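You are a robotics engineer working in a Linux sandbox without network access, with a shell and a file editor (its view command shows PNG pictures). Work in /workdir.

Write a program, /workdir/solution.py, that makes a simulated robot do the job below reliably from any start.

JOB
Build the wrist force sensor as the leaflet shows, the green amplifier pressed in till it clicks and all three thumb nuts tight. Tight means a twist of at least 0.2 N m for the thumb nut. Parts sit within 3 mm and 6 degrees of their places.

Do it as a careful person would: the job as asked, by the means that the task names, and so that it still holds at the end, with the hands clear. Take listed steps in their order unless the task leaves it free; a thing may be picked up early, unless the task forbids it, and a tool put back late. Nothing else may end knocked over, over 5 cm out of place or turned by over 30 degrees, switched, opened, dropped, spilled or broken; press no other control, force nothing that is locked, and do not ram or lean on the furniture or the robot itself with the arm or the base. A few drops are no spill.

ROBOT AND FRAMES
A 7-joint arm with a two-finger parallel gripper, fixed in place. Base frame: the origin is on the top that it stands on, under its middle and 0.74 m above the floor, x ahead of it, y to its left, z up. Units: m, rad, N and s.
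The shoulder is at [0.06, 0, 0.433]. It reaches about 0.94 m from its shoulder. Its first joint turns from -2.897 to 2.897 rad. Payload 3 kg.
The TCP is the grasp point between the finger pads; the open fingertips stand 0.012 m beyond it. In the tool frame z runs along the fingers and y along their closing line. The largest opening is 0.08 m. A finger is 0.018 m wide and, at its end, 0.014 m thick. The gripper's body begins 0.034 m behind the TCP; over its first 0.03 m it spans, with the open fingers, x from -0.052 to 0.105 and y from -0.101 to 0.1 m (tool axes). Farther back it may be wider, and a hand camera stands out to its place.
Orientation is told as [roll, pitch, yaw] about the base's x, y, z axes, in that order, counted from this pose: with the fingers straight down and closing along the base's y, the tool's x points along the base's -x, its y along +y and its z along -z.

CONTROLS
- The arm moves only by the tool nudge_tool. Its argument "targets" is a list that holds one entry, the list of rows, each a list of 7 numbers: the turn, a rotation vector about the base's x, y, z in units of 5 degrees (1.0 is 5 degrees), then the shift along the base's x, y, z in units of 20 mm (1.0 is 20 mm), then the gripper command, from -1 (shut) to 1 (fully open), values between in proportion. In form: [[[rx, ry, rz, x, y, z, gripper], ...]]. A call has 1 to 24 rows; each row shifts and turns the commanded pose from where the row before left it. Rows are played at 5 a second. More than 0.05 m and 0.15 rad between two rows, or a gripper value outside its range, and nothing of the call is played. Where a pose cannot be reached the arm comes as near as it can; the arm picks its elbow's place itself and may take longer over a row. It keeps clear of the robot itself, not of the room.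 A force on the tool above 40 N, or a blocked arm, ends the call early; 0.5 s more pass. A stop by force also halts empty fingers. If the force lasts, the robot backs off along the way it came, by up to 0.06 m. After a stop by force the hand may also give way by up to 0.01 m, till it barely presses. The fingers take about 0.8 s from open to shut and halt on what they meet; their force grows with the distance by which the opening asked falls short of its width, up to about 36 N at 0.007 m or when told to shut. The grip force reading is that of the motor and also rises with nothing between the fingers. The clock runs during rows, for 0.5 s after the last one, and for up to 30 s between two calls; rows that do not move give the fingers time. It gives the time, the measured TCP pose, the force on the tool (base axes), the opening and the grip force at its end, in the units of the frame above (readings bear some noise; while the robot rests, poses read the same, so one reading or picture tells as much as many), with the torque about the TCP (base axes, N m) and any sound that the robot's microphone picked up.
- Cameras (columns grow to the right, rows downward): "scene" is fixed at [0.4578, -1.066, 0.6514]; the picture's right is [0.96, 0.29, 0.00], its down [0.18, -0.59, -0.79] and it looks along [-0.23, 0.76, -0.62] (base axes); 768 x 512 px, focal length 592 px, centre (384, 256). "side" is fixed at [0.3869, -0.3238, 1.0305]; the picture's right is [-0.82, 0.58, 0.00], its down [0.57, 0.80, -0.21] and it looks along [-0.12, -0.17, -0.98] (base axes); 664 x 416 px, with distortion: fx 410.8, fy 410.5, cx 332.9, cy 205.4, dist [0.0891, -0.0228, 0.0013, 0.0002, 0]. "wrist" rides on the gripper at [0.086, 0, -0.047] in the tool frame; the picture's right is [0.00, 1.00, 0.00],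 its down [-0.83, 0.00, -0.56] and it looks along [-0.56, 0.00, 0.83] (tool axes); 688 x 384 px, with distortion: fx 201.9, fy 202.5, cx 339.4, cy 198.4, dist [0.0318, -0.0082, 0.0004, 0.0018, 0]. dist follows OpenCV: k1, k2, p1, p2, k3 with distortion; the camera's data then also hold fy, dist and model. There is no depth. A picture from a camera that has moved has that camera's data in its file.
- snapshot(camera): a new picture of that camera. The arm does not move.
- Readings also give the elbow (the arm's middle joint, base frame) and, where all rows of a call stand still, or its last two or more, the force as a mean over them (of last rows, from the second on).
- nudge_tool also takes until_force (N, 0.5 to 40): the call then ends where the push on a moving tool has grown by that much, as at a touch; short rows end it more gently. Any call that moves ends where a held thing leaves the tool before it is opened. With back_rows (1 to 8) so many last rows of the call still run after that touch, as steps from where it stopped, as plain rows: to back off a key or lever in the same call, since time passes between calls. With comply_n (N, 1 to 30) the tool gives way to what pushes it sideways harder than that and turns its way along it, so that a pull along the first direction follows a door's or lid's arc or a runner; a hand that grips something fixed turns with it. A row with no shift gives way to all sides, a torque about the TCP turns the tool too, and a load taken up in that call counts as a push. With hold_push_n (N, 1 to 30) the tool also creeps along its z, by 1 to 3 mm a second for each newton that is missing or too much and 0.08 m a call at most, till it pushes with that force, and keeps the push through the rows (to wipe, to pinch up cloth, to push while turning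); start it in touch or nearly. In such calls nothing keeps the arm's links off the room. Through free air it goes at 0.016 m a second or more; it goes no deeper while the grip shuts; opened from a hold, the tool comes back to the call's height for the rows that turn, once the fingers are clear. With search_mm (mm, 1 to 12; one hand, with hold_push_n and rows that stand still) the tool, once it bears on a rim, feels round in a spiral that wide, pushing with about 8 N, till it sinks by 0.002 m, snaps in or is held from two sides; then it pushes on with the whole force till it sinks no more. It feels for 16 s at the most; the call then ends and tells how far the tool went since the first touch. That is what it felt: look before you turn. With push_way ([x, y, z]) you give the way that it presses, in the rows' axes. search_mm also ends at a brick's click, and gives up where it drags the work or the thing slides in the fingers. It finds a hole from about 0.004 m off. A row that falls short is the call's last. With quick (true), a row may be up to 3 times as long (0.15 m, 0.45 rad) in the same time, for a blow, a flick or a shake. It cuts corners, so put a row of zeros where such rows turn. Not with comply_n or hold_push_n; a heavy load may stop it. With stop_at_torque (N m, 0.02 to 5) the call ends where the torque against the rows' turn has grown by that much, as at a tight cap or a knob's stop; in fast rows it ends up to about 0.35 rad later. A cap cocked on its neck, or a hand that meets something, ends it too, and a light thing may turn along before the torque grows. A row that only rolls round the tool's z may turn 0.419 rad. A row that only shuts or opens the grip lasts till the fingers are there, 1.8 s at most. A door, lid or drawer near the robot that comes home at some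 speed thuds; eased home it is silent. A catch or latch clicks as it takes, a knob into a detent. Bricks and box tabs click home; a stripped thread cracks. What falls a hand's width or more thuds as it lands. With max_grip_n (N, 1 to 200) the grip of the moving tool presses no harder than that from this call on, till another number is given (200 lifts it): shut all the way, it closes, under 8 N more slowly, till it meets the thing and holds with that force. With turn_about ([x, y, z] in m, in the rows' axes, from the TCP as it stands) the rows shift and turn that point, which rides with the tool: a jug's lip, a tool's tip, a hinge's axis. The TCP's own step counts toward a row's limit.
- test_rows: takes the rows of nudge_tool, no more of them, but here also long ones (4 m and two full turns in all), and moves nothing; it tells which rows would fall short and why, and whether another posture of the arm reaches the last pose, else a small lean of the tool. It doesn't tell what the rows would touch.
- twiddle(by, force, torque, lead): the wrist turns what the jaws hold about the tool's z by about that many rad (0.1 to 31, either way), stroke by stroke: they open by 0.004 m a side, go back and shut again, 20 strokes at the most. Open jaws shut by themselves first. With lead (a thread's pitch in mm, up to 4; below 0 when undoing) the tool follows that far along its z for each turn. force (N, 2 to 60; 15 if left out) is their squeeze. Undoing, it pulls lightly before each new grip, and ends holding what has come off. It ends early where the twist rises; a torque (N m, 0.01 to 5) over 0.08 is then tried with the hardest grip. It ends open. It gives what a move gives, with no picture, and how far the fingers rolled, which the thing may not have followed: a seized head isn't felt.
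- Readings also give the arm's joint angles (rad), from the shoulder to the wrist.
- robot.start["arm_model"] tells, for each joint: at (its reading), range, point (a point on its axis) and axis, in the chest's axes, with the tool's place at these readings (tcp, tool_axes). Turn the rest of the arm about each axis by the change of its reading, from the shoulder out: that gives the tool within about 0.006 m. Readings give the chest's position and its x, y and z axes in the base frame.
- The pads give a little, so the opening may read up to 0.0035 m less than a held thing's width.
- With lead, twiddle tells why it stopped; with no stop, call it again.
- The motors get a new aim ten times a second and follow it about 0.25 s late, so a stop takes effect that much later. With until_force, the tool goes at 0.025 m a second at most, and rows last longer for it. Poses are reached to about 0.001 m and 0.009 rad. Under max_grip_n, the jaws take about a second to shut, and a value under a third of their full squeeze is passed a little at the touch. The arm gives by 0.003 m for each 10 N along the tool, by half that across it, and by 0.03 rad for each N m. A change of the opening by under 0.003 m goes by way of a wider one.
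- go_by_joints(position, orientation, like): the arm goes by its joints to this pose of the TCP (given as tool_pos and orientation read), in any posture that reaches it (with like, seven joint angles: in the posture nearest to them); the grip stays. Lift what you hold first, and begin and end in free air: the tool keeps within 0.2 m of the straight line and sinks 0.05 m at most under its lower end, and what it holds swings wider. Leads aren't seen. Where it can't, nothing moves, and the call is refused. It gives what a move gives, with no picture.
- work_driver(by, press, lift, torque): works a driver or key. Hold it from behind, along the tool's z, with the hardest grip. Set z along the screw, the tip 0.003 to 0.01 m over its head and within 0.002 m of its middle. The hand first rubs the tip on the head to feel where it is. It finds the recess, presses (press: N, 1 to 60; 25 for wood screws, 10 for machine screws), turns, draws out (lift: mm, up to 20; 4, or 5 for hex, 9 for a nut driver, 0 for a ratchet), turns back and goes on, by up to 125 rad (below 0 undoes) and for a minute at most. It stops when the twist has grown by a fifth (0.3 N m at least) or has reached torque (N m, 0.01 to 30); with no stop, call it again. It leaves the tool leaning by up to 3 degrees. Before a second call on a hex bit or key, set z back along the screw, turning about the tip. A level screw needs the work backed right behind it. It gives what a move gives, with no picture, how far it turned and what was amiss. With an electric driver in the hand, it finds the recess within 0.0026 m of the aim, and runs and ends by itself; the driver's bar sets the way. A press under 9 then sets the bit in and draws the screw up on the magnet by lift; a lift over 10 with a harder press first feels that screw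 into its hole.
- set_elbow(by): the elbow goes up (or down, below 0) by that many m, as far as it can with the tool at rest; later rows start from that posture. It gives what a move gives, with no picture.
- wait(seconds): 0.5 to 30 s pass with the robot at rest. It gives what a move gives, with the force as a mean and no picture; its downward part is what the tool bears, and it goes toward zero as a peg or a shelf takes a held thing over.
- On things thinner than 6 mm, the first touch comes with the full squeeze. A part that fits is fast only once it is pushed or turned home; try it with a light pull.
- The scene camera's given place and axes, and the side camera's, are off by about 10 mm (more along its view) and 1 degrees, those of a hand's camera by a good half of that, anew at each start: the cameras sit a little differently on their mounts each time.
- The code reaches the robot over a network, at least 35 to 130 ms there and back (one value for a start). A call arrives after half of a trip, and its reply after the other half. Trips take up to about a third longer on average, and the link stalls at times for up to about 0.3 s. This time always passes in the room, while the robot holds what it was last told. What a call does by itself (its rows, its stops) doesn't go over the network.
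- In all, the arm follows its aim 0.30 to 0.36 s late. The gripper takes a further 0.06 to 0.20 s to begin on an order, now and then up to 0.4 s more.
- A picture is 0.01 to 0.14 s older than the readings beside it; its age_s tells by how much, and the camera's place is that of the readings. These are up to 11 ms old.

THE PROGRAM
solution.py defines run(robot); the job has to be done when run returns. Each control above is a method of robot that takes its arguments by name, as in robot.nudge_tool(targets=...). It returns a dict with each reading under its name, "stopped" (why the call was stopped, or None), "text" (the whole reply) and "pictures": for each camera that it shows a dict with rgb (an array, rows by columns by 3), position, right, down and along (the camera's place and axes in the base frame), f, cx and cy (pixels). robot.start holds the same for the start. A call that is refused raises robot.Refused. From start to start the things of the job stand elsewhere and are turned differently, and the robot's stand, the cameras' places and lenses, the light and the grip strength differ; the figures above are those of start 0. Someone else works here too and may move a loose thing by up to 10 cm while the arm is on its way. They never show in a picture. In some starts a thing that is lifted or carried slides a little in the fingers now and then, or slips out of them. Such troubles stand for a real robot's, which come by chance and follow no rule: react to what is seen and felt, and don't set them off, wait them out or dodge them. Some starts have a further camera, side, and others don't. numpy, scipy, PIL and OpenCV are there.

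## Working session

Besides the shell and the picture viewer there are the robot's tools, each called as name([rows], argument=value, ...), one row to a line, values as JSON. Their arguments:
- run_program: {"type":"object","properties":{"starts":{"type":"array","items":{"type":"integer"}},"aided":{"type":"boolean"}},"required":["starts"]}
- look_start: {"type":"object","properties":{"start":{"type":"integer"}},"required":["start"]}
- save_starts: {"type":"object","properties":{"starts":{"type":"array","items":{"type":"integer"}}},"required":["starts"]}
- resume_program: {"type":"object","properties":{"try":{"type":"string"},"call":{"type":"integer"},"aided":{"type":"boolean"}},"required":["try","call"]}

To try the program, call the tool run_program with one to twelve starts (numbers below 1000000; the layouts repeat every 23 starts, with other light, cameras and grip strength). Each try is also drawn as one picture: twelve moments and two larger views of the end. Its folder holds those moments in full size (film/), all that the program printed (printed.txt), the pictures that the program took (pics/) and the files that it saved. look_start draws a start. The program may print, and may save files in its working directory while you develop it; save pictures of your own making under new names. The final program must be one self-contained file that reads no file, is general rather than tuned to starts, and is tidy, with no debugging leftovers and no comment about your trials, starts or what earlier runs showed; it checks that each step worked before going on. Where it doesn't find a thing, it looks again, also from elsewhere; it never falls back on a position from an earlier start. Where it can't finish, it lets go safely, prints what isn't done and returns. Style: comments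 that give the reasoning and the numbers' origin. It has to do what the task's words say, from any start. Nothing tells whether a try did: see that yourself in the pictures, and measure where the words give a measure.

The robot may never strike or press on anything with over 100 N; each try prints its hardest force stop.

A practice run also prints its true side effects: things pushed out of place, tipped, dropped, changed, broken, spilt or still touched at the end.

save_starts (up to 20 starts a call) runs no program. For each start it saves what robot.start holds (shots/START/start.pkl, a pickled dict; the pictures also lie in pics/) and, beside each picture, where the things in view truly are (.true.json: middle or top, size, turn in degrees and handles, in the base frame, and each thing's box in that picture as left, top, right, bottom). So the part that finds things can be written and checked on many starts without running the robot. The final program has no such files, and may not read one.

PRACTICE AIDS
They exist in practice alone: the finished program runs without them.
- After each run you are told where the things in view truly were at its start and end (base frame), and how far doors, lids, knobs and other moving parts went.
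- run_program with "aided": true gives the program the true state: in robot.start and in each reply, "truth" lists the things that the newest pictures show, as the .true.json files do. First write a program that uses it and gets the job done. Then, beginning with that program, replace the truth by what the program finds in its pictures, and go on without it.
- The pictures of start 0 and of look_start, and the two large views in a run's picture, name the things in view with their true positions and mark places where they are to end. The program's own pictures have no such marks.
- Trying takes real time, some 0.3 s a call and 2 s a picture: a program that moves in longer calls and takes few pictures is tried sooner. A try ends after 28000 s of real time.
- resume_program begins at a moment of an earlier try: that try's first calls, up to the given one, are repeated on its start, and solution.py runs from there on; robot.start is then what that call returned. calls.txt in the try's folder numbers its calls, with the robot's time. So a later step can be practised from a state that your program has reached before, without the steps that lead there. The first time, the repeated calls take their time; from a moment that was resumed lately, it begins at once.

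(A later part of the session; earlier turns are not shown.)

```bash
cd /workdir; cat src/45_stray.py src/50_bench.py
```

```text
# ---------------------------------------------------------------- parts that lie anyhow

def outline_pixels(view, part):
    return cv2.convexHull(view.project(part.points).astype(np.float32))[:, 0]


def surfaces(view, kind):
    """How well each pixel suits a part's plain surface, and how well its markings: 1 if it does, -1 if not."""
    plain, marked = colour_masks(view)[kind.colour], view.bright < -0.3
    if kind is CELL:
        # Much else is of metal, but nothing else is red, so the band counts double. Upright faces
        # mirror the bench, so its colour in a darker shade tells nothing either way.
        red = (view.warm > 0.3) & (view.green < -0.25)
        return np.select([red | view.bench & marked, plain], [0, 1], -1), 4 * red - 2
    if kind is NUT:   # a shadow is dark as well, so only the blackest counts, and the pixel that blur takes off
        core = (view.bright < -1.6) & (view.green < 0.05) | (view.bright < -0.3) & (view.green < -0.1)
        plain = cv2.dilate((core & (abs(view.warm) < 0.25)).astype(np.uint8), np.ones((3, 3))) > 0
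    if kind is AMPLIFIER:   # its chip is small enough to take on some green from round it
        marked &= view.green < 0.3
    return 2 * plain - 1, 2 * marked - 1


class Evidence:
    """What some views say of a part of one colour that is none of the known ones.

    Each view has four layers: the two surfaces, the strength of edges, and one. All are zero where the hand
    or a known part of that colour shows.
    """

    def __init__(self, views, kind, known):
        self.views, self.layers = views, []
        for view in views:
            slope = np.sqrt(sum(cv2.Sobel(view.even, -1, *way) ** 2 for way in ((0, 1), (1, 0))).mean(2)) / 8
            layers = np.dstack([*surfaces(view, kind), slope / (slope + 10), np.ones_like(slope)]).astype(np.float32)
            free = np.ones(slope.shape, np.uint8)
            free[int(view.finger_row):] = 0
            for part in known:
                if part.kind.colour == kind.colour:
                    cv2.fillConvexPoly(free, np.rint(outline_pixels(view, part)).astype(np.int32), 0)
            self.layers.append(layers * cv2.erode(free, np.ones((3, 3)))[..., None])

    def weigh(self, kind, middles, axes):
        """For each pose: the area that suits the part less that which does not, the area seen, and edge strength."""
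        def turned(vectors):
            return vectors @ axes.transpose(0, 2, 1)

        (places, normals, marks), (edges, before, after) = skin(kind), rims(kind)
        places, edges = turned(places) + middles[:, None], turned(edges) + middles[:, None]
        normals, before, after = turned(normals), turned(before), turned(after)
        suits = seen = strength = length = 1e-9
        for view, layers in zip(self.views, self.layers):
            rays, values = view.place - places, view.sample(layers, places)
            area = (normals * rays).sum(2).clip(0) / np.linalg.norm(rays, axis=2) ** 3
            suits += (area * np.where(marks, values[..., 1], values[..., 0])).sum(1)
            seen += (area * values[..., 3]).sum(1)
            rays, values = view.place - edges, view.sample(layers, edges)
            facing = ((before * rays).sum(2) > 0) | ((after * rays).sum(2) > 0)
            strength += (facing * values[..., 2]).sum(1)
            length += (facing * values[..., 3]).sum(1)
        return suits, seen, strength / length

    def likeness(self, part):
        """1 where the part shows just so; less where it does not, or where its colour goes on all round it."""
        suits, seen, _ = self.weigh(part.kind, part.middle[None], part.axes[None])
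        return float(suits[0] / seen[0]) if seen[0] > 1e-3 else -1.0

    def halo(self, part):
        """How much of the part's colour lies round it as well, as round a patch of something larger."""
        around = []
        for view, layers in zip(self.views, self.layers):
            rim = outline_pixels(view, part)
            outward = rim - rim.mean(0)
            size = np.linalg.norm(outward, axis=1, keepdims=True) + 1e-6
            around.append(read_pixels(layers, rim + outward * (0.2 + 3 / size)))
        around = np.concatenate(around)
        return around[:, 0].clip(0).sum() / max(1, around[:, 3].sum())

    def spots(self, kind, centre, reach, bench):
        """The likeliest middles round centre: where all views show the part's colour, on the bench or the sensor."""
        cell = (6 if kind in LARGE else 3) * MM
        half = 2 * np.ceil(kind.radius / cell) * cell
        radius = np.linalg.norm(level_grid((0, 0), half, cell, 0), axis=2) / kind.radius
        body, around = (radius < 1) & (radius > 0.8 * (kind is RING)), (radius > 1.4) & (radius < 2)
        grids = np.array([level_grid(centre, reach, cell, z) for z in kind.height / 2 + np.arange(0, 90, 10) * MM])
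        shown = sum(view.sample(layers[..., :1 + (kind is CELL)].clip(0).sum(2), grids)
                    for view, layers in zip(self.views, self.layers))
        score = np.array([cv2.filter2D(level, -1, body / body.sum() - around / around.sum()) for level in shown])
        aside, z = np.linalg.norm(grids[..., :2] - bench.centre, axis=3), grids[..., 2]
        score[(aside > RIM_R) & (z > z[0]) | (aside < DISC_R) & (z < bench.deck)] = 0
        spots = []
        while len(spots) < 4 and score.max() > 0.3:
            spots.append(grids.reshape(-1, 3)[score.argmax()])
            score[:, np.linalg.norm(grids[0, ..., :2] - spots[-1][:2], axis=2) < 2 * kind.radius] = 0
        return spots

    def best_pose(self, kind, spot, bench):
        """Tries many poses round the spot, then ever closer ones round the better of them. Gives merit and part.

        Things come to rest low, so height counts against a pose. A part and the same part upside down look
        much alike, so poses are also tried turned over.
        """
        random = np.random.default_rng(0)
        axes = Rotation.random(1500, random_state=random)
        if kind in LARGE:   # they do not fall far enough to end on edge
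            axes = Rotation.from_rotvec(random.normal(0, 0.15, (300, 3)))
        middles = spot + random.normal(0, 2 * MM, (len(axes), 3))
        usual = None
        for spread in np.geomspace(1, 0.06, 16):
            matrices = axes.as_matrix()
            depth = -(matrices[:, 2] @ rims(kind)[0].T).min(1)
            aside = np.linalg.norm(middles[:, :2] - bench.centre, axis=1)
            aloft = np.maximum(middles[:, 2], depth + bench.deck * (aside < DISC_R))
            middles[:, 2] = np.where(aside < RIM_R + 0.7 * kind.radius, aloft, depth)   # else it rests on the bench
            suits, seen, edges = self.weigh(kind, middles, matrices)
            usual = usual or np.median(seen)
            merit = suits / usual + 4 * edges - 0.4 * depth / kind.radius
            order = np.argsort(-merit)
            best = Part(kind, middles[order[0]], matrices[order[0]])
            parents = np.repeat(order[:max(4, int(50 * spread))], int(250 / max(4, 50 * spread)))
            change = random.normal(0, spread, (len(parents), 6)) * (np.arange(len(parents)) > 0)[:, None]
            over = (random.random(len(parents)) < 0.2) & change.any(1) & (kind not in LARGE)
            axes = (Rotation.from_rotvec(change[:, 3:] * 3 * MM / kind.radius) * axes[parents]
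                    * Rotation.from_euler("x", over * np.pi))
            middles = middles[parents] + change[:, :3] * 2.5 * MM
        return suits[order[0]] * edges[order[0]], best


def hollowness(views, cap, end):
    """How much darker the middle of a cap's top (end 1) or foot (end -1) is than the face round it.

    That is about 0.1 on the plain face and 1.5 at the hole. An end that no view shows gets a value between.
    """
    normal = end * cap.axes[:, 2]
    face = cap.middle + normal * CAP.height / 2
    rings = np.array([face + circle((0, 0), radius, 0)[:, :3] @ cap.axes.T for radius in (6.4 * MM, 2 * MM)])
    steps = [np.subtract(*np.median(view.sample(view.bright, rings), axis=1)) for view in views
             if normal @ (view.place - face) > 0.25 * np.linalg.norm(view.place - face)
             and view.inside(view.project(face)) and view.project(face)[1] < view.finger_row]
    P('RES hollow', end, np.round(steps, 2))  #DEV
    return np.median(steps) if steps else 0.4


def locate(views, kind, centre, reach, bench):
    """A part of this kind round the centre that is none of the known ones, however it lies, or None."""
    evidence = Evidence(views, kind, bench.known())
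    rivals = (CAP, BUSH) if kind in (CAP, BUSH) else (kind,)
    parts = [max((evidence.best_pose(rival, spot, bench) for rival in rivals), key=lambda pose: pose[0])[1]
             for spot in evidence.spots(kind, centre, reach, bench)]
    # A real part scores 0.5 to 1. Where the bench was not bare, a likeness may be some other thing, or the floor.
    scores = [(evidence.likeness(part) - evidence.halo(part) - 0.3 * (1 - bench.read(bench.bare, part.points).mean()))
              * (part.kind is kind) for part in parts]
    P('RES locate', kind.name, [(p.kind.name[-4:], np.round(p.middle * 1000, 1).tolist(), round(p.tilt / DEG), round(float(s), 2)) for p, s in zip(parts, scores)])  #DEV
    if max(scores, default=0) < 0.4:
        return None
    part = parts[np.argmax(scores)]
    if kind is NUT and part.middle[2] > NUT_HOME + 4 * MM:   # only a stud holds it so high, and that upright
        return Part(kind, part.middle, np.eye(3), np.inf)
    over = kind is BUSH and part.tilt > 90 * DEG   # a bush is the same either way up
    if kind is CAP:   # a cap's outline is too, but its hole belongs below
        over = hollowness(views, part, 1) > hollowness(views, part, -1)
    return Part(kind, part.middle, part.axes * (1, -1, -1) if over else part.axes, np.inf)


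# ---------------------------------------------------------------- what stands where

STAND = np.array([[-0.2, -0.135, 0.0], [0.147, 0.2, 0.1]])   # corners of the stand that carries the robot
KEEP_OFF = 15 * MM     # the arm's controller holds the gripper's body this far from it
MAP_CELL, MAP_HALF = 8 * MM, 0.64
TALLEST = 0.3          # nothing on the bench is as tall, not even the leaflet
SLOPE = 1.4            # the leaflet leans back by 0.19 m over its 0.265 m


def block(*corners):
    """Points about 8 mm apart on the edges of a hand's piece, from its (x, y, z) corners in mm."""
    return np.concatenate([np.linspace(a, b, int(np.linalg.norm(np.subtract(a, b)) / 8) + 2)
                           for a, b in zip(corners, corners[1:] + corners[:1])]) * MM


def slab(x0, x1, half, z):
    return block((x0, -half, z), (x1, -half, z), (x1, half, z), (x0, half, z))


# The hand in the tool's axes, from the robot's data and from pictures of it.
HAND_BODY = np.concatenate([slab(-15, 15, 101, -34), slab(-5, 5, 101, -34), slab(-19, 19, 101, -50),
                            slab(-25, 25, 101, -72), slab(-30, 30, 101, -92), slab(-52, -34, 17, -43),
                            slab(-52, -34, 17, -64), slab(-52, -34, 17, -85), slab(-55, 55, 60, -130)])
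HAND_CAMERA = np.concatenate([block((72, y, -47), (90, y, -37), (105, y, -55), (85, y, -75), (40, y, -100))
                              for y in (-14, 0, 14)])


def finger_points(opening):
    """The fingers are 14 mm thick at their ends and 26 mm at the hand."""
    gap = opening / MM / 2
    finger = np.concatenate([block((-9, gap, z), (9, gap, z), (9, gap + thick, z), (-9, gap + thick, z))
                             for z, thick in ((12, 14), (2, 15), (-10, 19), (-22, 24))])
    return np.concatenate([finger, finger * (1, -1, 1)])


def hand_points(opening):
    return np.concatenate([HAND_BODY, HAND_CAMERA, finger_points(opening)])


def stand_distance(points):
    """From the robot's stand; in plan if the points have no height."""
    low, high = STAND[:, :points.shape[-1]]
    return np.linalg.norm(np.maximum(np.maximum(low - points, points - high), 0), axis=-1)


def depth_in(region):
    """How far each cell of the map lies inside this region."""
    return cv2.distanceTransform(region.astype(np.uint8), cv2.DIST_L2, 5) * MAP_CELL


class Bench:
    """The sensor as far as it is built, the loose parts, and a map of how high anything else may be."""

    def __init__(self, centre, yaw):
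        self.centre, self.yaw = centre, yaw
        self.fitted = []   # kind and number of each part in the sensor
        self.parts = []
        self.failed = []   # grasps that have not worked
        self.grid = level_grid(centre, MAP_HALF, MAP_CELL, 0)
        self.dark = np.zeros(self.grid.shape[:2], bool)
        self.heights = np.full(self.grid.shape[:2], TALLEST, np.float32)
        self.bare = self.clutter = None

    def seat(self, kind, number):
        """A part as it sits in the sensor. The number tells which pocket or stud."""
        yaw = self.yaw + THIRDS[number] + 60 * DEG * (kind in (CELL, CAP))
        radius = {CELL: POCKET_CIRCLE, CAP: POCKET_CIRCLE, BUSH: STUD_CIRCLE, NUT: STUD_CIRCLE}.get(kind, 0)
        foot = NUT_HOME if kind is NUT and (kind, number) in self.fitted else kind.seat
        return standing(kind, self.centre + radius * heading(yaw), yaw, foot)

    @property
    def deck(self):
        """The lowest level at which a part can lie in the sensor."""
        return BUSH.seat if (PLATE, 0) in self.fitted else CELL.seat

    def short_of(self, kind):
        """Whether fewer parts of this kind are known than the sensor takes."""
        return sum(part.kind is kind for part in self.known()) < sum(other is kind for other, _ in STEPS)

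    def known(self):
        return [self.seat(*place) for place in self.fitted] + self.parts

    def tubes(self, skip=None):
        """The flange and the parts as upright tubes: place, inner and outer radius, top."""
        flange = [(self.centre, 0, *size) for size in ((RIM_R, RIM_Z), (DISC_R, DISC_Z), (1.5 * SOCKET_HALF, SOCKET_Z))]
        studs = [(self.centre + STUD_CIRCLE * heading(self.yaw + turn), 0, STUD_R, STUD_Z) for turn in THIRDS]
        return flange + studs + [tube for part in self.known() if part is not skip for tube in part.tubes]

    def outline(self, view):
        """The edges that show on top of the sensor, as far as it is built."""
        first = self.fitted.index((PLATE, 0)) if (PLATE, 0) in self.fitted else 0   # the plate covers all before it
        shown = [self.seat(*place) for place in self.fitted[first:]]
        edges = [outline_of(part.kind, view, part.xy, part.yaw, 0, part.foot) for part in shown]
        if (RING, 0) not in self.fitted:
            edges.append(flange_outline(view, self.centre, self.yaw))
        return np.concatenate(edges)

    def rough_centre(self, views):
        """The middle of the round patch, as large as the flange, where none of these views shows the bench."""
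        cell = 3 * MM
        grid = level_grid(self.centre, 0.21, cell, RIM_Z / 2)
        bare = np.max([view.sample(view.bench, grid) for view in views], axis=0)
        for part in self.parts:
            bare[np.linalg.norm(grid[..., :2] - part.xy, axis=2) < part.kind.radius] = 1
        radius = np.linalg.norm(level_grid((0, 0), 30 * cell, cell, 0), axis=2) / RIM_R
        inside, around = radius < 1, (radius > 1.1) & (radius < 1.35)
        score = cv2.filter2D(bare, -1, around / around.sum() - inside / inside.sum())
        score -= np.linalg.norm(grid[..., :2] - self.centre, axis=2)   # of two alike, the nearer one wins
        return grid.reshape(-1, 3)[score.argmax(), :2]

    def better_place(self, views):
        """The flange's centre and yaw by these views, or None unless they fit clearly better than the old ones."""
        def shape(values, view):
            moved = copy(self)
            moved.centre, moved.yaw = values[:2], values[2]
            return moved.outline(view)

        old = np.r_[self.centre, self.yaw]
        share = fit(views, shape, old, [0.01 * MM, 0.01 * MM, 0.01 * DEG], (2,))[1]
        tries = [(old, (3, 2)), (old, (14, 8, 4, 2))]
        if len(views) > 1:   # it is followed far only by views from all sides
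            rough = self.rough_centre(views)
            tries += [(np.r_[rough, self.yaw + turn], (8, 4, 2)) for turn in np.arange(-40, 41, 10) * DEG]
        # Round edges fit at any yaw, so a large turn has to fit clearly better than a small one.
        new, better = max((fit(views, shape, guess, [4 * MM, 4 * MM, 3 * DEG], reaches) for guess, reaches in tries),
                          key=lambda result: result[1] - 0.1 * (abs(result[0][2] - self.yaw) > 5 * DEG))
        if (CELL, 0) not in self.fitted:   # the socket alone looks the same after a quarter turn
            new[2] = self.yaw + wrap(new[2] - self.yaw, 90 * DEG)
        P('RES recentre', len(views), np.round((new - old) * (1000, 1000, 1 / DEG), 2), round(share, 2), round(better, 2))  #DEV
        return (new[:2], new[2]) if better > max(0.35, share + 0.1) else None

    def hidden(self, view):
        """The pixels of the hand, and those of the sensor as it will be when it is built."""
        hidden = np.zeros(view.bench.shape, np.uint8)
        hidden[int(view.finger_row):] = 1
        shape = silhouette(view, self.centre, (RIM_R, 0), (RIM_R, RIM_Z), (DISC_R, NUT_HOME + NUT.height))
        return cv2.fillConvexPoly(hidden, shape.astype(np.int32), 1) > 0

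    def forget_gone(self, view):
        """Strikes the parts off the list where this view shows the bare bench."""
        bare = cv2.erode((view.bench & ~self.hidden(view)).astype(np.uint8), np.ones((3, 3)))
        self.parts = [part for part in self.parts if view.sample(bare, part.points).mean() < 0.75]

    def notice(self, view):
        """Brings the list of parts up to date with this view."""
        self.forget_gone(view)
        for new in find_parts(view, self.hidden(view)):
            # No two parts stand within 20 mm of each other, and some kinds come only once.
            same = [old for old in self.parts if apart(old.xy, new.xy) < 0.02 and old.kind is not RING is not new.kind
                    or old.kind is new.kind and old.kind in (AMPLIFIER, *LARGE)]
            if all(new.detail > 0.8 * old.detail or apart(old.xy, new.xy) > 0.02 for old in same):
                self.parts = [part for part in self.parts if part not in same] + [new]

    def map_clutter(self, views):
        """Wherever a ray runs on to the bare bench, nothing stands as high as that ray."""
        for view in views:
            shown = np.arange(len(view.bench))[:, None] < view.finger_row
            self.dark |= view.sample(((view.warm < -0.12) | (view.bright < -0.6)) & shown, self.grid) > 0.5
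            for z in (0.0, 0.03, 0.05, 0.07, 0.1, 0.14, 0.2):
                self.heights[(view.sample(view.bench & shown, self.grid + z * UP) > 0.9) & (self.heights > z)] = z
        # The kit's own parts, and what they hide, are accounted for one by one.
        for xy, radius in [(self.centre, RIM_R)] + [(part.xy, part.kind.radius) for part in self.parts]:
            self.heights[self.distance(xy) < max(radius + 10 * MM, 35 * MM)] = 0
        self.bare = cv2.morphologyEx((self.heights == 0).astype(np.uint8), cv2.MORPH_OPEN, np.ones((5, 5)))
        top = max(cv2.findContours(self.bare, cv2.RETR_EXTERNAL, cv2.CHAIN_APPROX_SIMPLE)[0], key=cv2.contourArea)
        top = cv2.erode(cv2.fillConvexPoly(np.zeros_like(self.bare), cv2.convexHull(top), 1), np.ones((3, 3)))
        # Beyond the bench's edge, dark is the floor; and the robot's stand is known.
        free = self.dark & (top == 0) | (stand_distance(self.grid[..., :2]) < 20 * MM)
        clutter = cv2.morphologyEx(np.where(free, 0, self.heights), cv2.MORPH_OPEN, np.ones((3, 3)))
        clutter = cv2.GaussianBlur(cv2.dilate(clutter, np.ones((3, 3))), (0, 0), 1)
        # What no ray passes over is the leaflet or lies behind it, and rises from its foot no more steeply.
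        self.clutter = np.minimum(clutter, 0.02 + SLOPE * depth_in(clutter > 0.02))

    def distance(self, xy):
        return np.linalg.norm(self.grid[..., :2] - xy, axis=2)

    def read(self, layer, points):
        """A layer of the map under these points."""
        return read_pixels(layer, (points[..., :2] - self.grid[0, 0, :2]) / MAP_CELL)

    def intrusion(self, points):
        """The share of these points that lie where something unknown may stand."""
        return np.clip((self.read(self.clutter, points) - points[:, 2]) / 0.02, 0, 1).mean()

    def ceiling(self, a, b):
        """The tallest unknown thing that the hand, 0.11 m in radius, may pass on its way round the shoulder."""
        way = arc(SHOULDER, gate(a), gate(b), 0.03)
        return float(self.clutter[np.any([self.distance(xy) < 0.12 for xy in way], axis=0)].max(initial=0))

    def clearance(self, points, skip=None):
        """The least distance from these points to the sensor and to the loose parts."""
        least = 1.0
        for xy, inner, outer, top in self.tubes(skip):
            if apart(xy, points[0]) < 0.3:
                radius = np.hypot(*(points[:, :2] - xy).T)
                aside = np.maximum(radius - outer, inner - radius)
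                least = min(least, np.hypot(aside.clip(0), (points[:, 2] - top).clip(0)).min())
        return least

    def lift_needed(self, points, margin):
        """How far each set of points has to rise to pass over everything by the margin.

        Someone may have moved a part unseen, so the tallest one, the ring, is reckoned with everywhere.
        """
        top = np.maximum(self.read(self.clutter, points), RING.height)
        top[stand_distance(points[..., :2]) < KEEP_OFF + 2 * MM] = STAND[1, 2] + KEEP_OFF
        for xy, _, outer, height in self.tubes():
            if height > RING.height:
                top = np.maximum(top, height * (np.linalg.norm(points[..., :2] - xy, axis=-1) < outer + margin))
        return (top + margin - points[..., 2]).max(-1)

    def free_spots(self, kind, near):
        """Places on the bare bench within easy reach, the roomiest and nearest first."""
        room = depth_in(self.bare)
        for xy, _, outer, _ in self.tubes():
            room = np.minimum(room, self.distance(xy) - outer)
        reach = self.distance(SHOULDER)
        # To take the part again, the hand's body has to fit in beside the sensor and other tall things.
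        headroom = np.minimum(self.distance(self.centre) - RIM_R, depth_in(self.clutter < 0.05)) - 0.06
        score = np.minimum(np.minimum(room - kind.radius, headroom), 0.06) - 0.1 * self.distance(near)
        score[(room < kind.radius + 15 * MM) | (reach < GATE + 0.02) | (reach > 0.66)] = -1
        while score.max() > -1:
            xy = self.grid.reshape(-1, 3)[score.argmax(), :2]
            score[self.distance(xy) < 0.05] = -1
            yield xy
```

```bash
cd /workdir; cat src/60_plan.py; sed -n 1,200p src/70_build.py
```

```text
# ---------------------------------------------------------------- choosing grasps and ways

# Leaning farther either way, the camera or the hand's back would reach the bench before the fingers.
LEANS = np.array([-25, -15, 0, 15, 30, 40, 50]) * DEG


@dataclass
class Grasp:
    tcp: np.ndarray
    yaw: float
    lean: float
    width: float
    slack: float    # between each open finger and the part
    cost: float = 0.0
    joints: np.ndarray = None

    @property
    def axes(self):
        return attitude(self.yaw, self.lean)

    @property
    def opening(self):
        return self.width + 2 * self.slack

    @property
    def hover(self):
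        """Where the hand comes in from, along the fingers, and takes its close look."""
        return self.tcp - self.axes[:, 2] * (max(HOVER_Z - self.tcp[2], 0.04) if self.lean == 0 else 0.09)

    def is_like(self, other):
        return apart(self.tcp, other.tcp) < 8 * MM and abs(wrap(self.yaw - other.yaw)) < 20 * DEG


def tilts(axis):
    """How far a held part, with this axis in the tool's frame, is off upright at each of the leans."""
    return np.arccos(np.clip(attitude(0 * LEANS, LEANS)[:, 2] @ axis, -1, 1))


def closing_yaws(part):
    """The hand's yaws at which the pads meet the part squarely."""
    kind, axis = part.kind, part.axes[:, 2]
    if kind is AMPLIFIER:
        return [bearing((0, 0), face) + turn for face in part.axes.T if abs(face[2]) < 0.4
                for turn in (-90 * DEG, 90 * DEG)]
    if kind is PLATE and part.stands:   # so that the fingers end up at least 20 degrees from every stud
        return part.yaw + np.add.outer(np.arange(0, 360, 60), (-10, 0, 10)).ravel() * DEG
    yaws = bearing((0, 0), axis) + np.arange(0, 360, 15) * DEG
    along = abs(axis[:2] @ heading(yaws + 90 * DEG))
    return yaws[(along < 0.18) | (along > 0.98)]


def grasps(part, lean):
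    """Every way of taking the part with this lean: by its usual place if it is about upright, else by its middle."""
    kind = part.kind
    upright = part.tilt < 30 * DEG
    # The point 7 mm behind the fingertips goes on the part; their lowest corner sets the height.
    corner = 7 * MM * np.cos(lean) + 9 * MM * abs(np.sin(lean))
    for yaw in closing_yaws(part):
        axes = attitude(yaw, lean)
        if upright:
            tips = part.middle + (kind.grip - kind.height / 2) * part.axes[:, 2]
            anchor, width = tips + corner / part.axes[2, 2] * part.axes[:, 2], kind.width
        else:
            spread = part.points @ axes[:, 1]
            anchor, width = part.middle + (corner - 5 * MM) * UP, np.ptp(spread)
            anchor += ((spread.max() + spread.min()) / 2 - anchor @ axes[:, 1]) * axes[:, 1]
        for side in (1, -1) if kind is RING else (0,):   # the ring is taken by its wall
            tcp = anchor - (TIP - 7 * MM) * axes[:, 2] - side * RING_WALL * axes[:, 1]
            for slack in (5 * MM, 2.5 * MM):
                yield Grasp(tcp, yaw, lean, width, slack, cost=0.3 * (slack < 3 * MM))


def rate(bench, grasp, part=None):
    """Adds the cost of tight quarters to the grasp. Tells whether the hand fits in at all."""
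    way = np.linspace(grasp.tcp, grasp.hover, 7)[[0, 1, 2, 4, 6], None]
    fingers, body, camera = ((piece @ grasp.axes.T + way).reshape(-1, 3)
                             for piece in (finger_points(grasp.opening), HAND_BODY, HAND_CAMERA))
    bulk = np.concatenate([body, camera])
    room = min(stand_distance(body).min() - KEEP_OFF, stand_distance(np.r_[camera, fingers]).min() - 4 * MM,
               bulk[:, 2].min())
    if room > 1.5 * MM:
        room = min(room, bench.clearance(fingers, part), bench.clearance(bulk) - 2 * MM)
    grasp.cost += max(0, 1 - room / (10 * MM)) * 3 + 30 * bench.intrusion(bulk)
    return room > 1.5 * MM


def plan_grasp(bench, arm, part, yaw):
    """The best grasp within reach, or None.

    A standing part is taken with the hand upright if that fits in, as it must else be set down and taken
    again. A fallen one is taken so that leaning the hand the other way will bring it most nearly upright.
    Of grasps that are much alike, that one wins which is nearest to this yaw and to where the hand is.
    """
    upright = part.stands or part.tilt < 3 * DEG
    options = [grasp for lean in LEANS for grasp in grasps(part, lean)]
    for grasp in options:
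        grasp.cost += 0.1 * abs(wrap(grasp.yaw - yaw)) + 0.4 * (apart(grasp.hover, arm.aim) > 0.02) + abs(grasp.lean)
        grasp.cost += 5 * (grasp.lean != 0) if upright else 10 * tilts(grasp.axes.T @ part.axes[:, 2]).min()
        grasp.cost += 20 * sum(map(grasp.is_like, bench.failed))
    best = None
    for grasp in sorted(options, key=lambda grasp: grasp.cost):
        least = best.cost if best else np.inf
        if grasp.cost < least and rate(bench, grasp, part) and grasp.cost < least:
            grasp.joints = arm.kinematics.posture((grasp.hover, grasp.tcp), grasp.axes)
            if grasp.joints is not None and grasp.cost + rolled(grasp.joints) < least:
                grasp.cost += rolled(grasp.joints)
                best = grasp
    return best


def resting_places(bench, arm, held):
    """Poses in which the hand can put down what it holds, the most nearly upright ones first."""
    yaws = yaw_and_lean(arm.axes)[0] + np.array([0, 45, -45, 90, -90, 135, -135, 180]) * DEG
    for lean in LEANS[np.argsort(tilts(held.axes[:, 2]))[:3]]:
        lowest = (np.concatenate([held.points, finger_points(arm.width)]) @ attitude(0, lean)[2]).min()
        for _, xy in zip(range(8), bench.free_spots(held.kind, arm.at[:2])):
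            for yaw in yaws:
                place = Grasp(point(xy - attitude(yaw, lean)[:2] @ held.middle, -lowest), yaw, lean, arm.width, 6 * MM)
                if rate(bench, place) and place.cost < 2.6:
                    place.joints = arm.kinematics.posture((place.hover, place.tcp), place.axes)
                    if place.joints is not None:
                        yield place


def load_points(arm, held):
    return np.concatenate([hand_points(arm.width), held.points])


def margin_for(kind):
    """A part may slide 4 mm down the fingers; tilting by 5 degrees, a large one dips by 5 mm more."""
    return (12 if kind in LARGE else 6) * MM


def low_way(bench, arm, held, tcp, axes):
    """Poses that carry the held part, as low as is safe, to above this pose; or None.

    A part that slips from low down lands upright and near by. On the sensor it would be hard to get at, so
    the way keeps outside it, with the turn of the hand, and comes in from the nearest side.
    """
    step, radius = 18 * MM, RIM_R + held.kind.radius + 20 * MM
    start, goal = (arm.aim + arm.aim_axes @ held.middle)[:2], (tcp + axes @ held.middle)[:2]

    def outside(xy):
        side = xy if apart(xy, bench.centre) > 10 * MM else start
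        return bench.centre + max(radius, apart(xy, bench.centre)) * heading(bearing(bench.centre, side))

    first, last = yaw_and_lean(arm.aim_axes), yaw_and_lean(axes)
    direct = arc(SHOULDER, outside(start), outside(goal), step)
    within = np.flatnonzero(np.linalg.norm(direct - bench.centre, axis=1) < radius - 5 * MM)
    for long_way in (False, True)[:1 + bool(len(within))]:
        way = direct
        if len(within):
            detour = arc(bench.centre, outside(direct[within[0]]), outside(direct[within[-1]]), step, long_way)
            way = np.concatenate([direct[:within[0]], detour, direct[within[-1] + 1:]])
        out, inward = arc(SHOULDER, start, way[0], step)[:-1], arc(SHOULDER, way[-1], goal, step)[1:]
        turn = wrap(last - first)
        for turn in (turn, turn - (np.copysign(2 * np.pi, turn[0]), 0)):
            shares = np.linspace(0, 1, max(2, len(way), int(abs(turn).max() / 0.12) + 1))
            places = np.transpose([np.interp(shares, np.linspace(0, 1, len(way)), way[:, i]) for i in (0, 1)])
            places = np.concatenate([out, places, inward])
            attitudes = attitude(*(first + np.r_[[0] * len(out), shares, [1] * len(inward)][:, None] * turn).T)
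            tcps = np.c_[places - attitudes[:, :2] @ held.middle, np.zeros(len(places))]
            points = np.einsum("nij,mj->nmi", attitudes, load_points(arm, held)) + tcps[:, None]
            heights = bench.lift_needed(points, margin_for(held.kind))
            # The arm lags by two rows and cuts corners, so it is to be up that long before and after each obstacle.
            rows = np.arange(len(heights))
            tcps[:, 2] = (heights - step * (abs(rows[:, None] - rows) - 2).clip(0)).max(1)
            tcps[:, 2] = np.maximum(tcps[:, 2], arm.aim[2] - step * rows)
            poses = list(zip(tcps, attitudes))
            if arm.kinematics.chain(poses + [(tcp, axes)], arm.joints) is not None:
                return poses
    return None


# ---------------------------------------------------------------- the work

SURVEY_Z = 0.31                # TCP heights for a wide view, over the leaflet,
CLOSE_Z = HOVER_Z + 10 * MM    # and for a close one, over the studs
TOUCH = 5                      # N; a guarded move ends at this push, well above the 0.5 N of noise
LIGHT, FIRM = 15, 200          # N of grip: enough for the small parts, and all there is
TIGHT = 0.2                    # N m, as the task asks; the wrist reads it to about 0.03
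STROKE = 4.0                   # rad; the last joint has 5.7
ATTEMPTS = 12                  # for each part; standing a fallen one up takes up to three

# The parts whose tops the fingers can reach, and the heights at which they feel them in a sound build.
TOPS = {CELL: 41 * MM, CAP: 46.5 * MM, NUT: 84.5 * MM}


def hand_yaws(seat, held):
    """The hand's yaws that suit a part's seat and leave the fingers room between the studs."""
    if seat.kind is RING:   # the inner finger goes down between a stud and a cell
        return seat.yaw + np.add.outer(THIRDS, (-28 * DEG, 28 * DEG)).ravel() + np.copysign(90 * DEG, held.middle[1])
    if seat.kind is PLATE:
        return seat.yaw + THIRDS - held.moved(np.zeros(3), FINGERS_DOWN).yaw
    if seat.kind is NUT:    # any will do, but these leave the last joint a long first stroke
        return polar(seat.xy)[1] + np.array([2.2, 1.6])
    return seat.yaw + np.array([0, np.pi])


def sits(part, seat):
    """Whether a located part is in its seat. One that is caught on the way in is 4 mm too high at least."""
    near = apart(part.xy, seat.xy) < (6 if seat.kind is NUT else 3) * MM
    return near and part.tilt < 20 * DEG and part.middle[2] < seat.middle[2] + 2.5 * MM


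class Builder:
    def __init__(self, robot):
        self.robot = robot
        self.arm = Arm(robot)
        self.mount = np.zeros(6)
        self.bench = None
        self.held = None   # the part in the fingers, in the tool's frame

    # ------------------------------------------------------------ getting about and looking

    def travel(self, p, axes, joints):
        """Goes high enough that the fingertips, or a held part, 33 mm under the TCP, pass over all on the way."""
        ceiling = self.bench.ceiling(self.arm.aim, p) if self.bench else 0
        z = max(TRAVEL_Z, ceiling + (0.045 if self.held else 0.02))
        return joints is not None and self.arm.travel(p, axes, joints, z)

    def look(self):
        """A picture from the hand. It may be older than the pose given with it, so the arm rests first."""
        arm = self.arm
        arm.call("wait", seconds=0.5)
        picture = self.robot.snapshot(camera="wrist")["pictures"]["wrist"]
        return View(picture, self.mount, arm.at + arm.axes @ (11 * MM, 0, TIP + 2 * MM))

    def look_round(self, xy, z):
        """Four views, a quarter turn apart, each from a little to one side. Those near a wall are left out."""
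        views = []
        xy = SHOULDER + min(polar(xy)[0], 0.7) * heading(polar(xy)[1])   # the upright hand reaches 0.8 m
        turns = np.array([-90, 0, 90, 180]) * DEG
        asides = [0.08] * 4 if z == SURVEY_Z else [0.04, -0.04] * 2
        for turn, aside in zip(turns if self.arm.joints[6] > -0.8 else turns[::-1], asides):
            yaw = polar(xy)[1] + turn
            place, axes = gate(point(xy + aside * heading(yaw + 90 * DEG), z)), attitude(yaw)
            if self.bench:
                hand = hand_points(0.08) @ axes.T + place
                if self.bench.read(self.bench.clutter, hand).max() > 0.12:
                    continue
                place[2] += max(0, self.bench.lift_needed(hand, 10 * MM))
            if self.travel(place, axes, self.arm.kinematics.posture([place], axes)):
                views.append(self.look())
        return views

    def flange_places(self):
        """Where the flange may be: by the fixed cameras, or else by the hand's, from where the arm began."""
        def likeliest(views):
            guesses = sorted((guess for view in views for guess in flange_guesses(view)), key=lambda guess: -guess[0])
            return [xy for score, xy in guesses if score > 1][:2]   # of 1.4 at best; other dark things get less

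        yield from likeliest(View(picture) for name, picture in self.robot.start["pictures"].items() if name != "wrist")
        yield from likeliest(self.look_round(self.arm.kinematics.tcp[:2], SURVEY_Z))

    def survey(self):
        """Measures the flange and the hand's camera, lists the parts, and maps what else stands about."""
        self.arm.rise(SURVEY_Z)
        for guess in self.flange_places():
            self.arm.kinematics.open_side = polar(guess)[1]
            try:
                views = self.look_round(guess, SURVEY_Z)
                centre = calibrate(views, guess)[0]
                views += self.look_round(centre, CLOSE_Z)
                centre, yaw, self.mount = calibrate(views, centre)
            except Trouble:
                continue
            self.bench = Bench(centre, yaw)
            for view in views:
                self.bench.notice(view)
            for view in views:   # glare on the bench may pass for metal in one view
                self.bench.forget_gone(view)
            self.bench.map_clutter(views)
            P('RES flange', np.round(centre * 1000, 2), np.degrees(yaw), np.round(self.mount * 1000, 1))  #DEV
            P('RES parts', len(self.bench.parts), [(p.kind.name[-4:], np.round(p.xy * 1000).tolist()) for p in self.bench.parts])  #DEV
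            return
        raise Trouble("the flange is not to be found")

    def seek(self, kind, near=None):
        """Tries to list one more part of this kind, however it lies: close by first, then all over the kit."""
        bench = self.bench
        if near is not None and apart(near, bench.centre) < RIM_R:   # what went wrong may have shifted the sensor
            self.follow_flange()
        reach, angle = polar(bench.centre)
        places = [] if near is None else [(near, True), (near, False)]
        places += [(SHOULDER + reach * heading(angle + aside / reach), False) for aside in (0, 0.18, -0.18)]
        for xy, close in places:
            part = None
            for last in (False, False, True):
                aloft = kind in LARGE or apart(xy, bench.centre) < 0.1   # it may lie on top of the studs
                views = self.look_round(xy, CLOSE_Z + 0.04 * aloft if close else SURVEY_Z)
                for view in views:
                    bench.forget_gone(view)
                if len(views) > 1:   # else there is no room to look closer, and the last sight has to do
                    part = locate(views, kind, xy, 0.2 if close else 0.33, bench)
                if part is None:
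                    break
                if last or close and apart(part.xy, xy) < 0.05:
                    bench.parts.append(part)
                    truth_of(self, part)  #DEV
                    return
                xy, close = part.xy, True

    def look_at_sensor(self):
        """A view down on the sensor, from 45 mm past it so that the fingers are out of the way."""
        arm = self.arm
        arm.move(point(self.bench.centre + 0.045 * heading(yaw_and_lean(arm.aim_axes)[0]), arm.aim[2]))
        return self.look()

    def follow_flange(self):
        """The flange stands loose, so it is measured anew, from all sides, whenever its place is in doubt."""
        bench = self.bench
        views = self.look_round(bench.centre, TRAVEL_Z)
        if len(views) > 1:
            rough = bench.rough_centre(views)
            if apart(rough, bench.centre) > 0.02:
                views += self.look_round(rough, TRAVEL_Z)
            bench.centre, bench.yaw = bench.better_place(views) or (bench.centre, bench.yaw)

    # ------------------------------------------------------------ taking, carrying and putting down

    def choose(self, kind, yaw):
        """The next part of this kind and its grasp, or else a neighbour that leaves the fingers no room there.

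        One that has fallen comes first, as it may be in the way.
        """
        bench = self.bench
        if not any(part.kind is kind for part in bench.parts):
            self.seek(kind)
        wanted = sorted((part for part in bench.parts if part.kind is kind),
                        key=lambda part: (part.stands, apart(part.xy, bench.centre)))
        if not wanted:
            raise Trouble(f"the {kind.name} is not to be found")
        gaps = {part: apart(part.xy, wanted[0].xy) - part.kind.radius - kind.radius for part in bench.parts}
        neighbours = [part for part in sorted(gaps, key=gaps.get) if part.kind is not kind and gaps[part] < 0.05]
        for part in wanted + neighbours:
            grasp = plan_grasp(bench, self.arm, part, yaw)
            if grasp:
                return part, grasp
        raise Trouble(f"the hand cannot get at the {kind.name}")

    def approach(self, part, grasp):
        """Comes over the part and measures it. Gives the part and its grasp, or None if that has failed."""
        arm, bench, kind = self.arm, self.bench, part.kind
        for _ in range(3):
            P('RES plan', kind.name, np.round(part.middle * 1000, 1), round(part.tilt / DEG), np.degrees([grasp.yaw, grasp.lean]).round(), round(grasp.opening, 4), round(grasp.cost, 2), grasp.joints.round(1))  #DEV
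            arm.open(grasp.opening)
            if not self.travel(grasp.hover, grasp.axes, grasp.joints):
                bench.failed.append(grasp)
                return None
            if not part.stands:   # it has just been located, from all sides
                return part, grasp
            view = self.look()
            bench.notice(view)
            listed = [other for other in bench.parts if other.kind is kind and apart(other.xy, part.xy) < 0.02]
            bench.parts = [other for other in bench.parts if other not in listed]
            seen = measure(view, listed[0]) if listed else None
            if seen is None:
                if bench.short_of(kind):
                    self.seek(kind, part.xy)
                return None
            bench.parts.append(seen)
            part, last, grasp = seen, grasp, plan_grasp(bench, arm, seen, grasp.yaw)
            if grasp is None:
                return None
            if np.linalg.norm(grasp.hover - last.hover) < 15 * MM and abs(wrap(grasp.yaw - last.yaw)) < 50 * DEG:
                return part, grasp
        return None

    def take(self, part, grasp):
        """Goes down round the part and grips it. Tells whether the fingers have met something of its width."""
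        arm, kind = self.arm, part.kind
```

```bash
cd /workdir; sed -n 201,484p src/70_build.py
```

```text
        self.bench.parts.remove(part)
        arm.open(grasp.opening)
        if arm.move(grasp.hover, grasp.axes) and arm.move(grasp.tcp, step=0.005, until_force=TOUCH):
            arm.grip(FIRM if kind in LARGE else LIGHT)
            P('RES grip', kind.name, round(arm.width * 1000, 1), round(grasp.width * 1000, 1), arm.reading['finger_force'])  #DEV
            if abs(arm.width + 0.7 * MM - grasp.width) < 2.8 * MM:   # the pads give a little
                arm.holding = arm.width
                held = part.moved(-arm.axes.T @ arm.at, arm.axes.T)
                middle = held.middle * (1, 0, 1)   # the fingers have drawn it between them
                middle[1] = np.copysign(RING_WALL, held.middle[1]) if kind is RING else 0
                self.held = Part(kind, middle, held.axes)
                return True
            arm.open(grasp.opening)
        self.bench.failed.append(grasp)
        arm.move(grasp.hover, grasp.axes)
        self.seek(kind, part.xy)
        return False

    def let_go(self):
        arm = self.arm
        self.held = None
        arm.open(arm.width + 7 * MM)
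        arm.move(point(arm.aim, max(arm.aim[2] + 0.03, TRAVEL_Z)), step=0.015)

    def lift(self):
        """Draws the held part clear along the fingers, the way they came, and brings the arm into its plain posture."""
        arm, kinematics, kind = self.arm, self.arm.kinematics, self.held.kind
        clear = arm.aim + arm.aim_axes[:, 2] / arm.aim_axes[2, 2] * (RING.height + margin_for(kind))
        limit = TOUCH * (1 + (kind in LARGE))   # the plate weighs 2 N; 6 N at a stud would tip the sensor
        # A mere rub ends a pull too. What ends four of them is held fast, and is not to be forced.
        if all(not arm.move(clear, step=0.005, until_force=limit) and arm.reading["stopped"] for _ in range(4)):
            raise Dropped
        plain = kinematics.unrolled(arm.joints) if rolled(arm.joints) else None
        if plain is not None:
            poses = [kinematics.forward(joints)[:2] for joints in np.linspace(arm.joints, plain, 12)]
            points = np.array([p + load_points(arm, self.held) @ axes.T for p, axes in poses])
            arm.rise(min(TRAVEL_Z, arm.aim[2] + self.bench.lift_needed(points, margin_for(kind) + 6 * MM).max()))
        arm.unroll()

    def carry(self, goals):
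        """Takes the held part to above the first of these poses that it can: by a low way, or else a high one."""
        arm = self.arm
        for tcp, axes in goals:
            way = low_way(self.bench, arm, self.held, tcp, axes)
            P('RES way', way and (len(way), [round(p[2] * 1000) for p, _ in way]))  #DEV
            if way:
                if arm.move(*way[0], step=0.015) and arm.follow(way, step=0.026):
                    return tcp, axes
                break
        for tcp, axes in goals:
            above = point(tcp, TRAVEL_Z)
            P('RES high way')  #DEV
            if self.travel(above, axes, arm.kinematics.posture((above, tcp), axes)):
                return tcp, axes
        raise Trouble(f"the arm finds no way with the {self.held.kind.name}")

    def put_down(self):
        """Sets the held part down on a free spot, as nearly upright as the hand can lean. Gives it as it is put."""
        arm = self.arm
        self.lift()
        places = islice(resting_places(self.bench, arm, self.held), 6)
        tcp, _ = self.carry([(place.tcp, place.axes) for place in places])
        P('RES put down', np.round(tcp * 1000), np.degrees(yaw_and_lean(_)).round())  #DEV
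        if arm.move(tcp + 6 * MM * UP, step=0.005, until_force=TOUCH):   # the bench is hard, so the rest goes slowly
            arm.move(tcp - 4 * MM * UP, step=0.001, until_force=TOUCH)
        part = self.held.moved(arm.at, arm.axes)
        self.let_go()
        return part

    # ------------------------------------------------------------ fitting

    def insert(self, seat):
        """Carries the held part to its seat and sets it in. Tells whether it has gone in."""
        arm, kind = self.arm, seat.kind

        def goals():
            yaws = sorted(hand_yaws(seat, self.held), key=lambda yaw: abs(wrap(yaw - yaw_and_lean(arm.aim_axes)[0])))
            return [(seat.middle - attitude(yaw) @ self.held.middle, attitude(yaw)) for yaw in yaws]

        self.lift()
        tcp, axes = self.carry(goals())
        if kind is PLATE:   # held by its round boss, it may have turned in the fingers
            self.held = plate_in_hand(self.look(), self.held, arm.at, arm.axes)
            tcp, axes = goals()[0]
            arm.move(point(tcp, arm.aim[2]), axes)
        entry = tcp + (kind.entry - kind.seat + 5 * MM) * UP
        if arm.move(entry, step=0.005, until_force=TOUCH):
            arm.settle(entry)
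            arm.move(point(arm.aim, tcp[2] - 3 * MM), step=0.002, until_force=TOUCH)
        P('RES down', kind.name, np.round((arm.at - tcp) * 1000, 2), arm.force, arm.snapped)  #DEV
        if not arm.snapped if kind is AMPLIFIER else arm.at[2] > tcp[2] + 1.4 * MM:
            arm.grip(FIRM)
            arm.pause(hold_push_n=20 if kind is AMPLIFIER else 10, search_mm=4)
            P('RES search', kind.name, np.round((arm.at - tcp) * 1000, 2), arm.force, arm.snapped)  #DEV
        if kind is AMPLIFIER:
            return arm.snapped
        # A part may have slid down the fingers by over 3 mm; one that is caught on a rim is 6 mm short.
        return -3 * MM < arm.at[2] - tcp[2] < 4.5 * MM and (kind is not NUT or self.start_thread())

    def stroke(self):
        """Turns the nut as far as the last joint lets it. Gives that angle, or None if the nut has come to a stop."""
        arm = self.arm
        angle = np.clip(arm.kinematics.high[6] - 0.6 - arm.joints[6], 0.1, STROKE)
        return angle if arm.roll(angle, 0.4, stop_at_torque=0.08) else None

    def start_thread(self):
        """Gives the nut its first turn. Tells whether the thread has caught it, which a light pull shows."""
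        arm = self.arm
        arm.grip(LIGHT)
        self.stroke()
        start, z = arm.aim, arm.at[2]
        # The joints stick by 1 mm, which is 3 N, so the pull goes on till the nut holds or has clearly risen.
        for rise in np.arange(1.5, 7) * MM:
            arm.move(point(start, z + rise), step=0.001, still=3)
            caught = arm.force[2] < -2.5
            P('RES pull', round(rise * 1000, 1), round((arm.at[2] - z) * 1000, 1), arm.force)  #DEV
            if caught or arm.at[2] > z + 2.5 * MM:
                break
        arm.move(start)
        return caught

    def grip_nut(self, force):
        self.arm.grip(force)
        if self.arm.width < NUT.width - 4 * MM:
            raise Dropped

    def regrip(self, p, force):
        """Opens, turns the hand back, and takes the nut again with the TCP at p."""
        arm = self.arm
        arm.open(NUT.width + 5 * MM)
        arm.roll(arm.kinematics.low[6] + 0.9 - arm.joints[6], 0.4)
        arm.move(p, attitude(yaw_and_lean(arm.aim_axes)[0]))
        self.grip_nut(force)

    def run_down(self):
        """Runs the held nut down its stud, stroke by stroke. Tells whether it has come to a stop."""
        arm = self.arm
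        axis, z = arm.at[:2], arm.at[2]
        lowest = NUT_HOME + NUT.height / 2 + self.held.middle[2]
        for _ in range(20):   # it is 6.5 turns from the stud's tip to the bush
            self.regrip(point(axis, max(z, lowest)), LIGHT)
            angle = self.stroke()
            if angle is None:
                return True
            z -= angle / (2 * np.pi) * PITCH * MM
            axis = (axis + arm.at[:2]) / 2   # while they grip, the fingers are drawn to the nut's axis
        return False

    def is_home(self, seat):
        """Feels a part's top with the shut fingers, where no slip can mislead. If it is down, so is all under it."""
        arm = self.arm
        top = point(seat.xy, TOPS[seat.kind] + TIP)
        arm.open(0)
        arm.move(top + 10 * MM * UP, step=0.005, until_force=TOUCH)
        arm.move(top - 3 * MM * UP, step=0.002, until_force=TOUCH)
        height = arm.at[2] - top[2]
        P('RES top', seat.kind.name, round(height * 1000, 2), arm.force)  #DEV
        arm.rise(TRAVEL_Z)
        return abs(height) < 2 * MM

    def attempt(self, kind, number):
        """One go at a step. Tells whether the part is in the sensor; if not, it is on the list again."""
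        arm, bench, seat = self.arm, self.bench, self.bench.seat(kind, number)
        seated = [part for part in bench.parts if part.kind is kind and sits(part, seat)]
        if seated and kind is not NUT and (kind is not AMPLIFIER or arm.snapped):
            bench.parts.remove(seated[0])
            bench.fitted.append((kind, number))
            return True
        found = self.approach(*self.choose(kind, hand_yaws(seat, None)[0] if kind is NUT else seat.yaw))
        if not found or not self.take(*found):
            return False
        part, grasp = found
        on_stud = kind is NUT and part in seated
        if not part.stands and not on_stud:   # it has to be stood up first
            self.seek(part.kind, self.put_down().xy)
            return False
        if part.stands and (grasp.lean != 0 or part.kind is not kind):   # it goes where the hand can be upright
            part = self.put_down()
            bench.parts.append(standing(part.kind, part.xy, part.yaw))
            return False
        if not (self.start_thread() if on_stud else self.insert(seat)):
            part = self.put_down()
            self.follow_flange()
            self.seek(kind, part.xy)
            return False
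        down = kind is not NUT or self.run_down()
        self.let_go()
        down = down and (kind not in TOPS or self.is_home(seat))
        view = self.look_at_sensor()
        P('RES shows', seat.kind.name, round(Evidence([view], seat.kind, []).likeness(seat), 2))  #DEV
        if not down or kind is not NUT and Evidence([view], kind, []).likeness(seat) <= 0:
            self.seek(kind, seat.xy)
            return False
        bench.fitted.append((kind, number))
        if bench.better_place([view]):
            self.follow_flange()
        return True

    def install(self, kind, number):
        for _ in range(ATTEMPTS):
            try:
                if self.attempt(kind, number):
                    P('RES fitted', kind.name, number, self.arm.reading['time'])  #DEV
                    return
            except Dropped:
                P('RES DROPPED', kind.name, np.round(self.arm.at * 1000), self.arm.reading['time'])  #DEV
                lost = self.held.kind
                self.let_go()
                self.seek(lost, self.arm.at[:2])
        raise Trouble(f"the {kind.name} would not go in")

    # ------------------------------------------------------------ tightening

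    def twist(self, torque):
        """Turns the gripped nut slowly, by two of its twelve flats. Tells whether it has resisted with this torque."""
        arm = self.arm
        if arm.joints[6] > arm.kinematics.high[6] - 1.7:
            self.regrip(arm.at, FIRM)
        # The stop counts from the torque at the start, and a grip that is not square on the flats has one.
        arm.roll(1.1, 0.05, stop_at_torque=max(torque - arm.reading["torque"][2], 0.05))
        P('RES twist', torque, bool(arm.reading["stopped"]), arm.reading["torque"][2], np.degrees(arm.reading["orientation"][2]).round(), nut_yaws(self))  #DEV
        return "torque" in (arm.reading["stopped"] or "") or arm.reading["torque"][2] > torque

    def tighten(self, number):
        """Tightens a nut that is on its stud. Tells whether it has withstood the twist asked from the first.

        Then it is turned on for a margin. A weak grip slips before that, having driven the nut as far as it can.
        """
        arm, seat = self.arm, self.bench.seat(NUT, number)
        tcp, axes = point(seat.xy, NUT_HOME + NUT.grip + TIP), attitude(hand_yaws(seat, None)[0])
        above, twists = point(tcp, TRAVEL_Z), None
        arm.open(NUT.width + 10 * MM)
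        if (self.travel(above, axes, arm.kinematics.posture((above, tcp), axes))
                and arm.move(tcp, step=0.005, until_force=TOUCH)):
            with suppress(Dropped):
                self.grip_nut(FIRM)
                twists = next((count for count in range(12) if self.twist(TIGHT + 0.03)), None)
                if not self.twist(TIGHT + 0.15):
                    self.twist(TIGHT + 0.15)
        self.let_go()
        if twists is None or self.bench.better_place([self.look_at_sensor()]):
            self.follow_flange()
        P('RES tightened', number, twists, arm.reading['time'], nut_yaws(self))  #DEV
        return twists == 0

    def tighten_all(self):
        """Goes round the nuts till all are found tight.

        The plate rocks on the cells, so each nut eases the one before it, by up to half of that one's
        twist at first and by much less in each further lap. Hence there are three laps at least.
        """
        for lap in range(6):
            if all([self.tighten(number) for number in range(3)]) and lap >= 2:
                return
        raise Trouble("the thumb nuts have not shown the twist asked")

    def leave(self):
        """Puts down whatever is still held, and takes the hand clear."""
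        arm = self.arm
        with suppress(Trouble, Dropped):
            if self.held:
                self.put_down()
        with suppress(Dropped):
            if arm.holding:   # there is no better place for it than right here
                arm.move(point(arm.aim, 0), step=0.005, until_force=TOUCH)
        if self.held:
            self.let_go()
        arm.withdraw(0.2)


def run(robot):
    robot = _Rec(robot)  #DEV
    builder = Builder(robot)
    builder = dev_builder(robot)  #DEV
    try:
        builder.survey()
        for step in STEPS:
            builder.install(*step)
        builder.tighten_all()
    except (Trouble, robot.Refused) as trouble:
        left = STEPS[len(builder.bench.fitted) if builder.bench else 0:]
        print(f"Not done, as {trouble}:", *(f"{kind.name} {number + 1}," for kind, number in left), "tightening.")
    builder.leave()
    twist_check(builder)  #DEV
```

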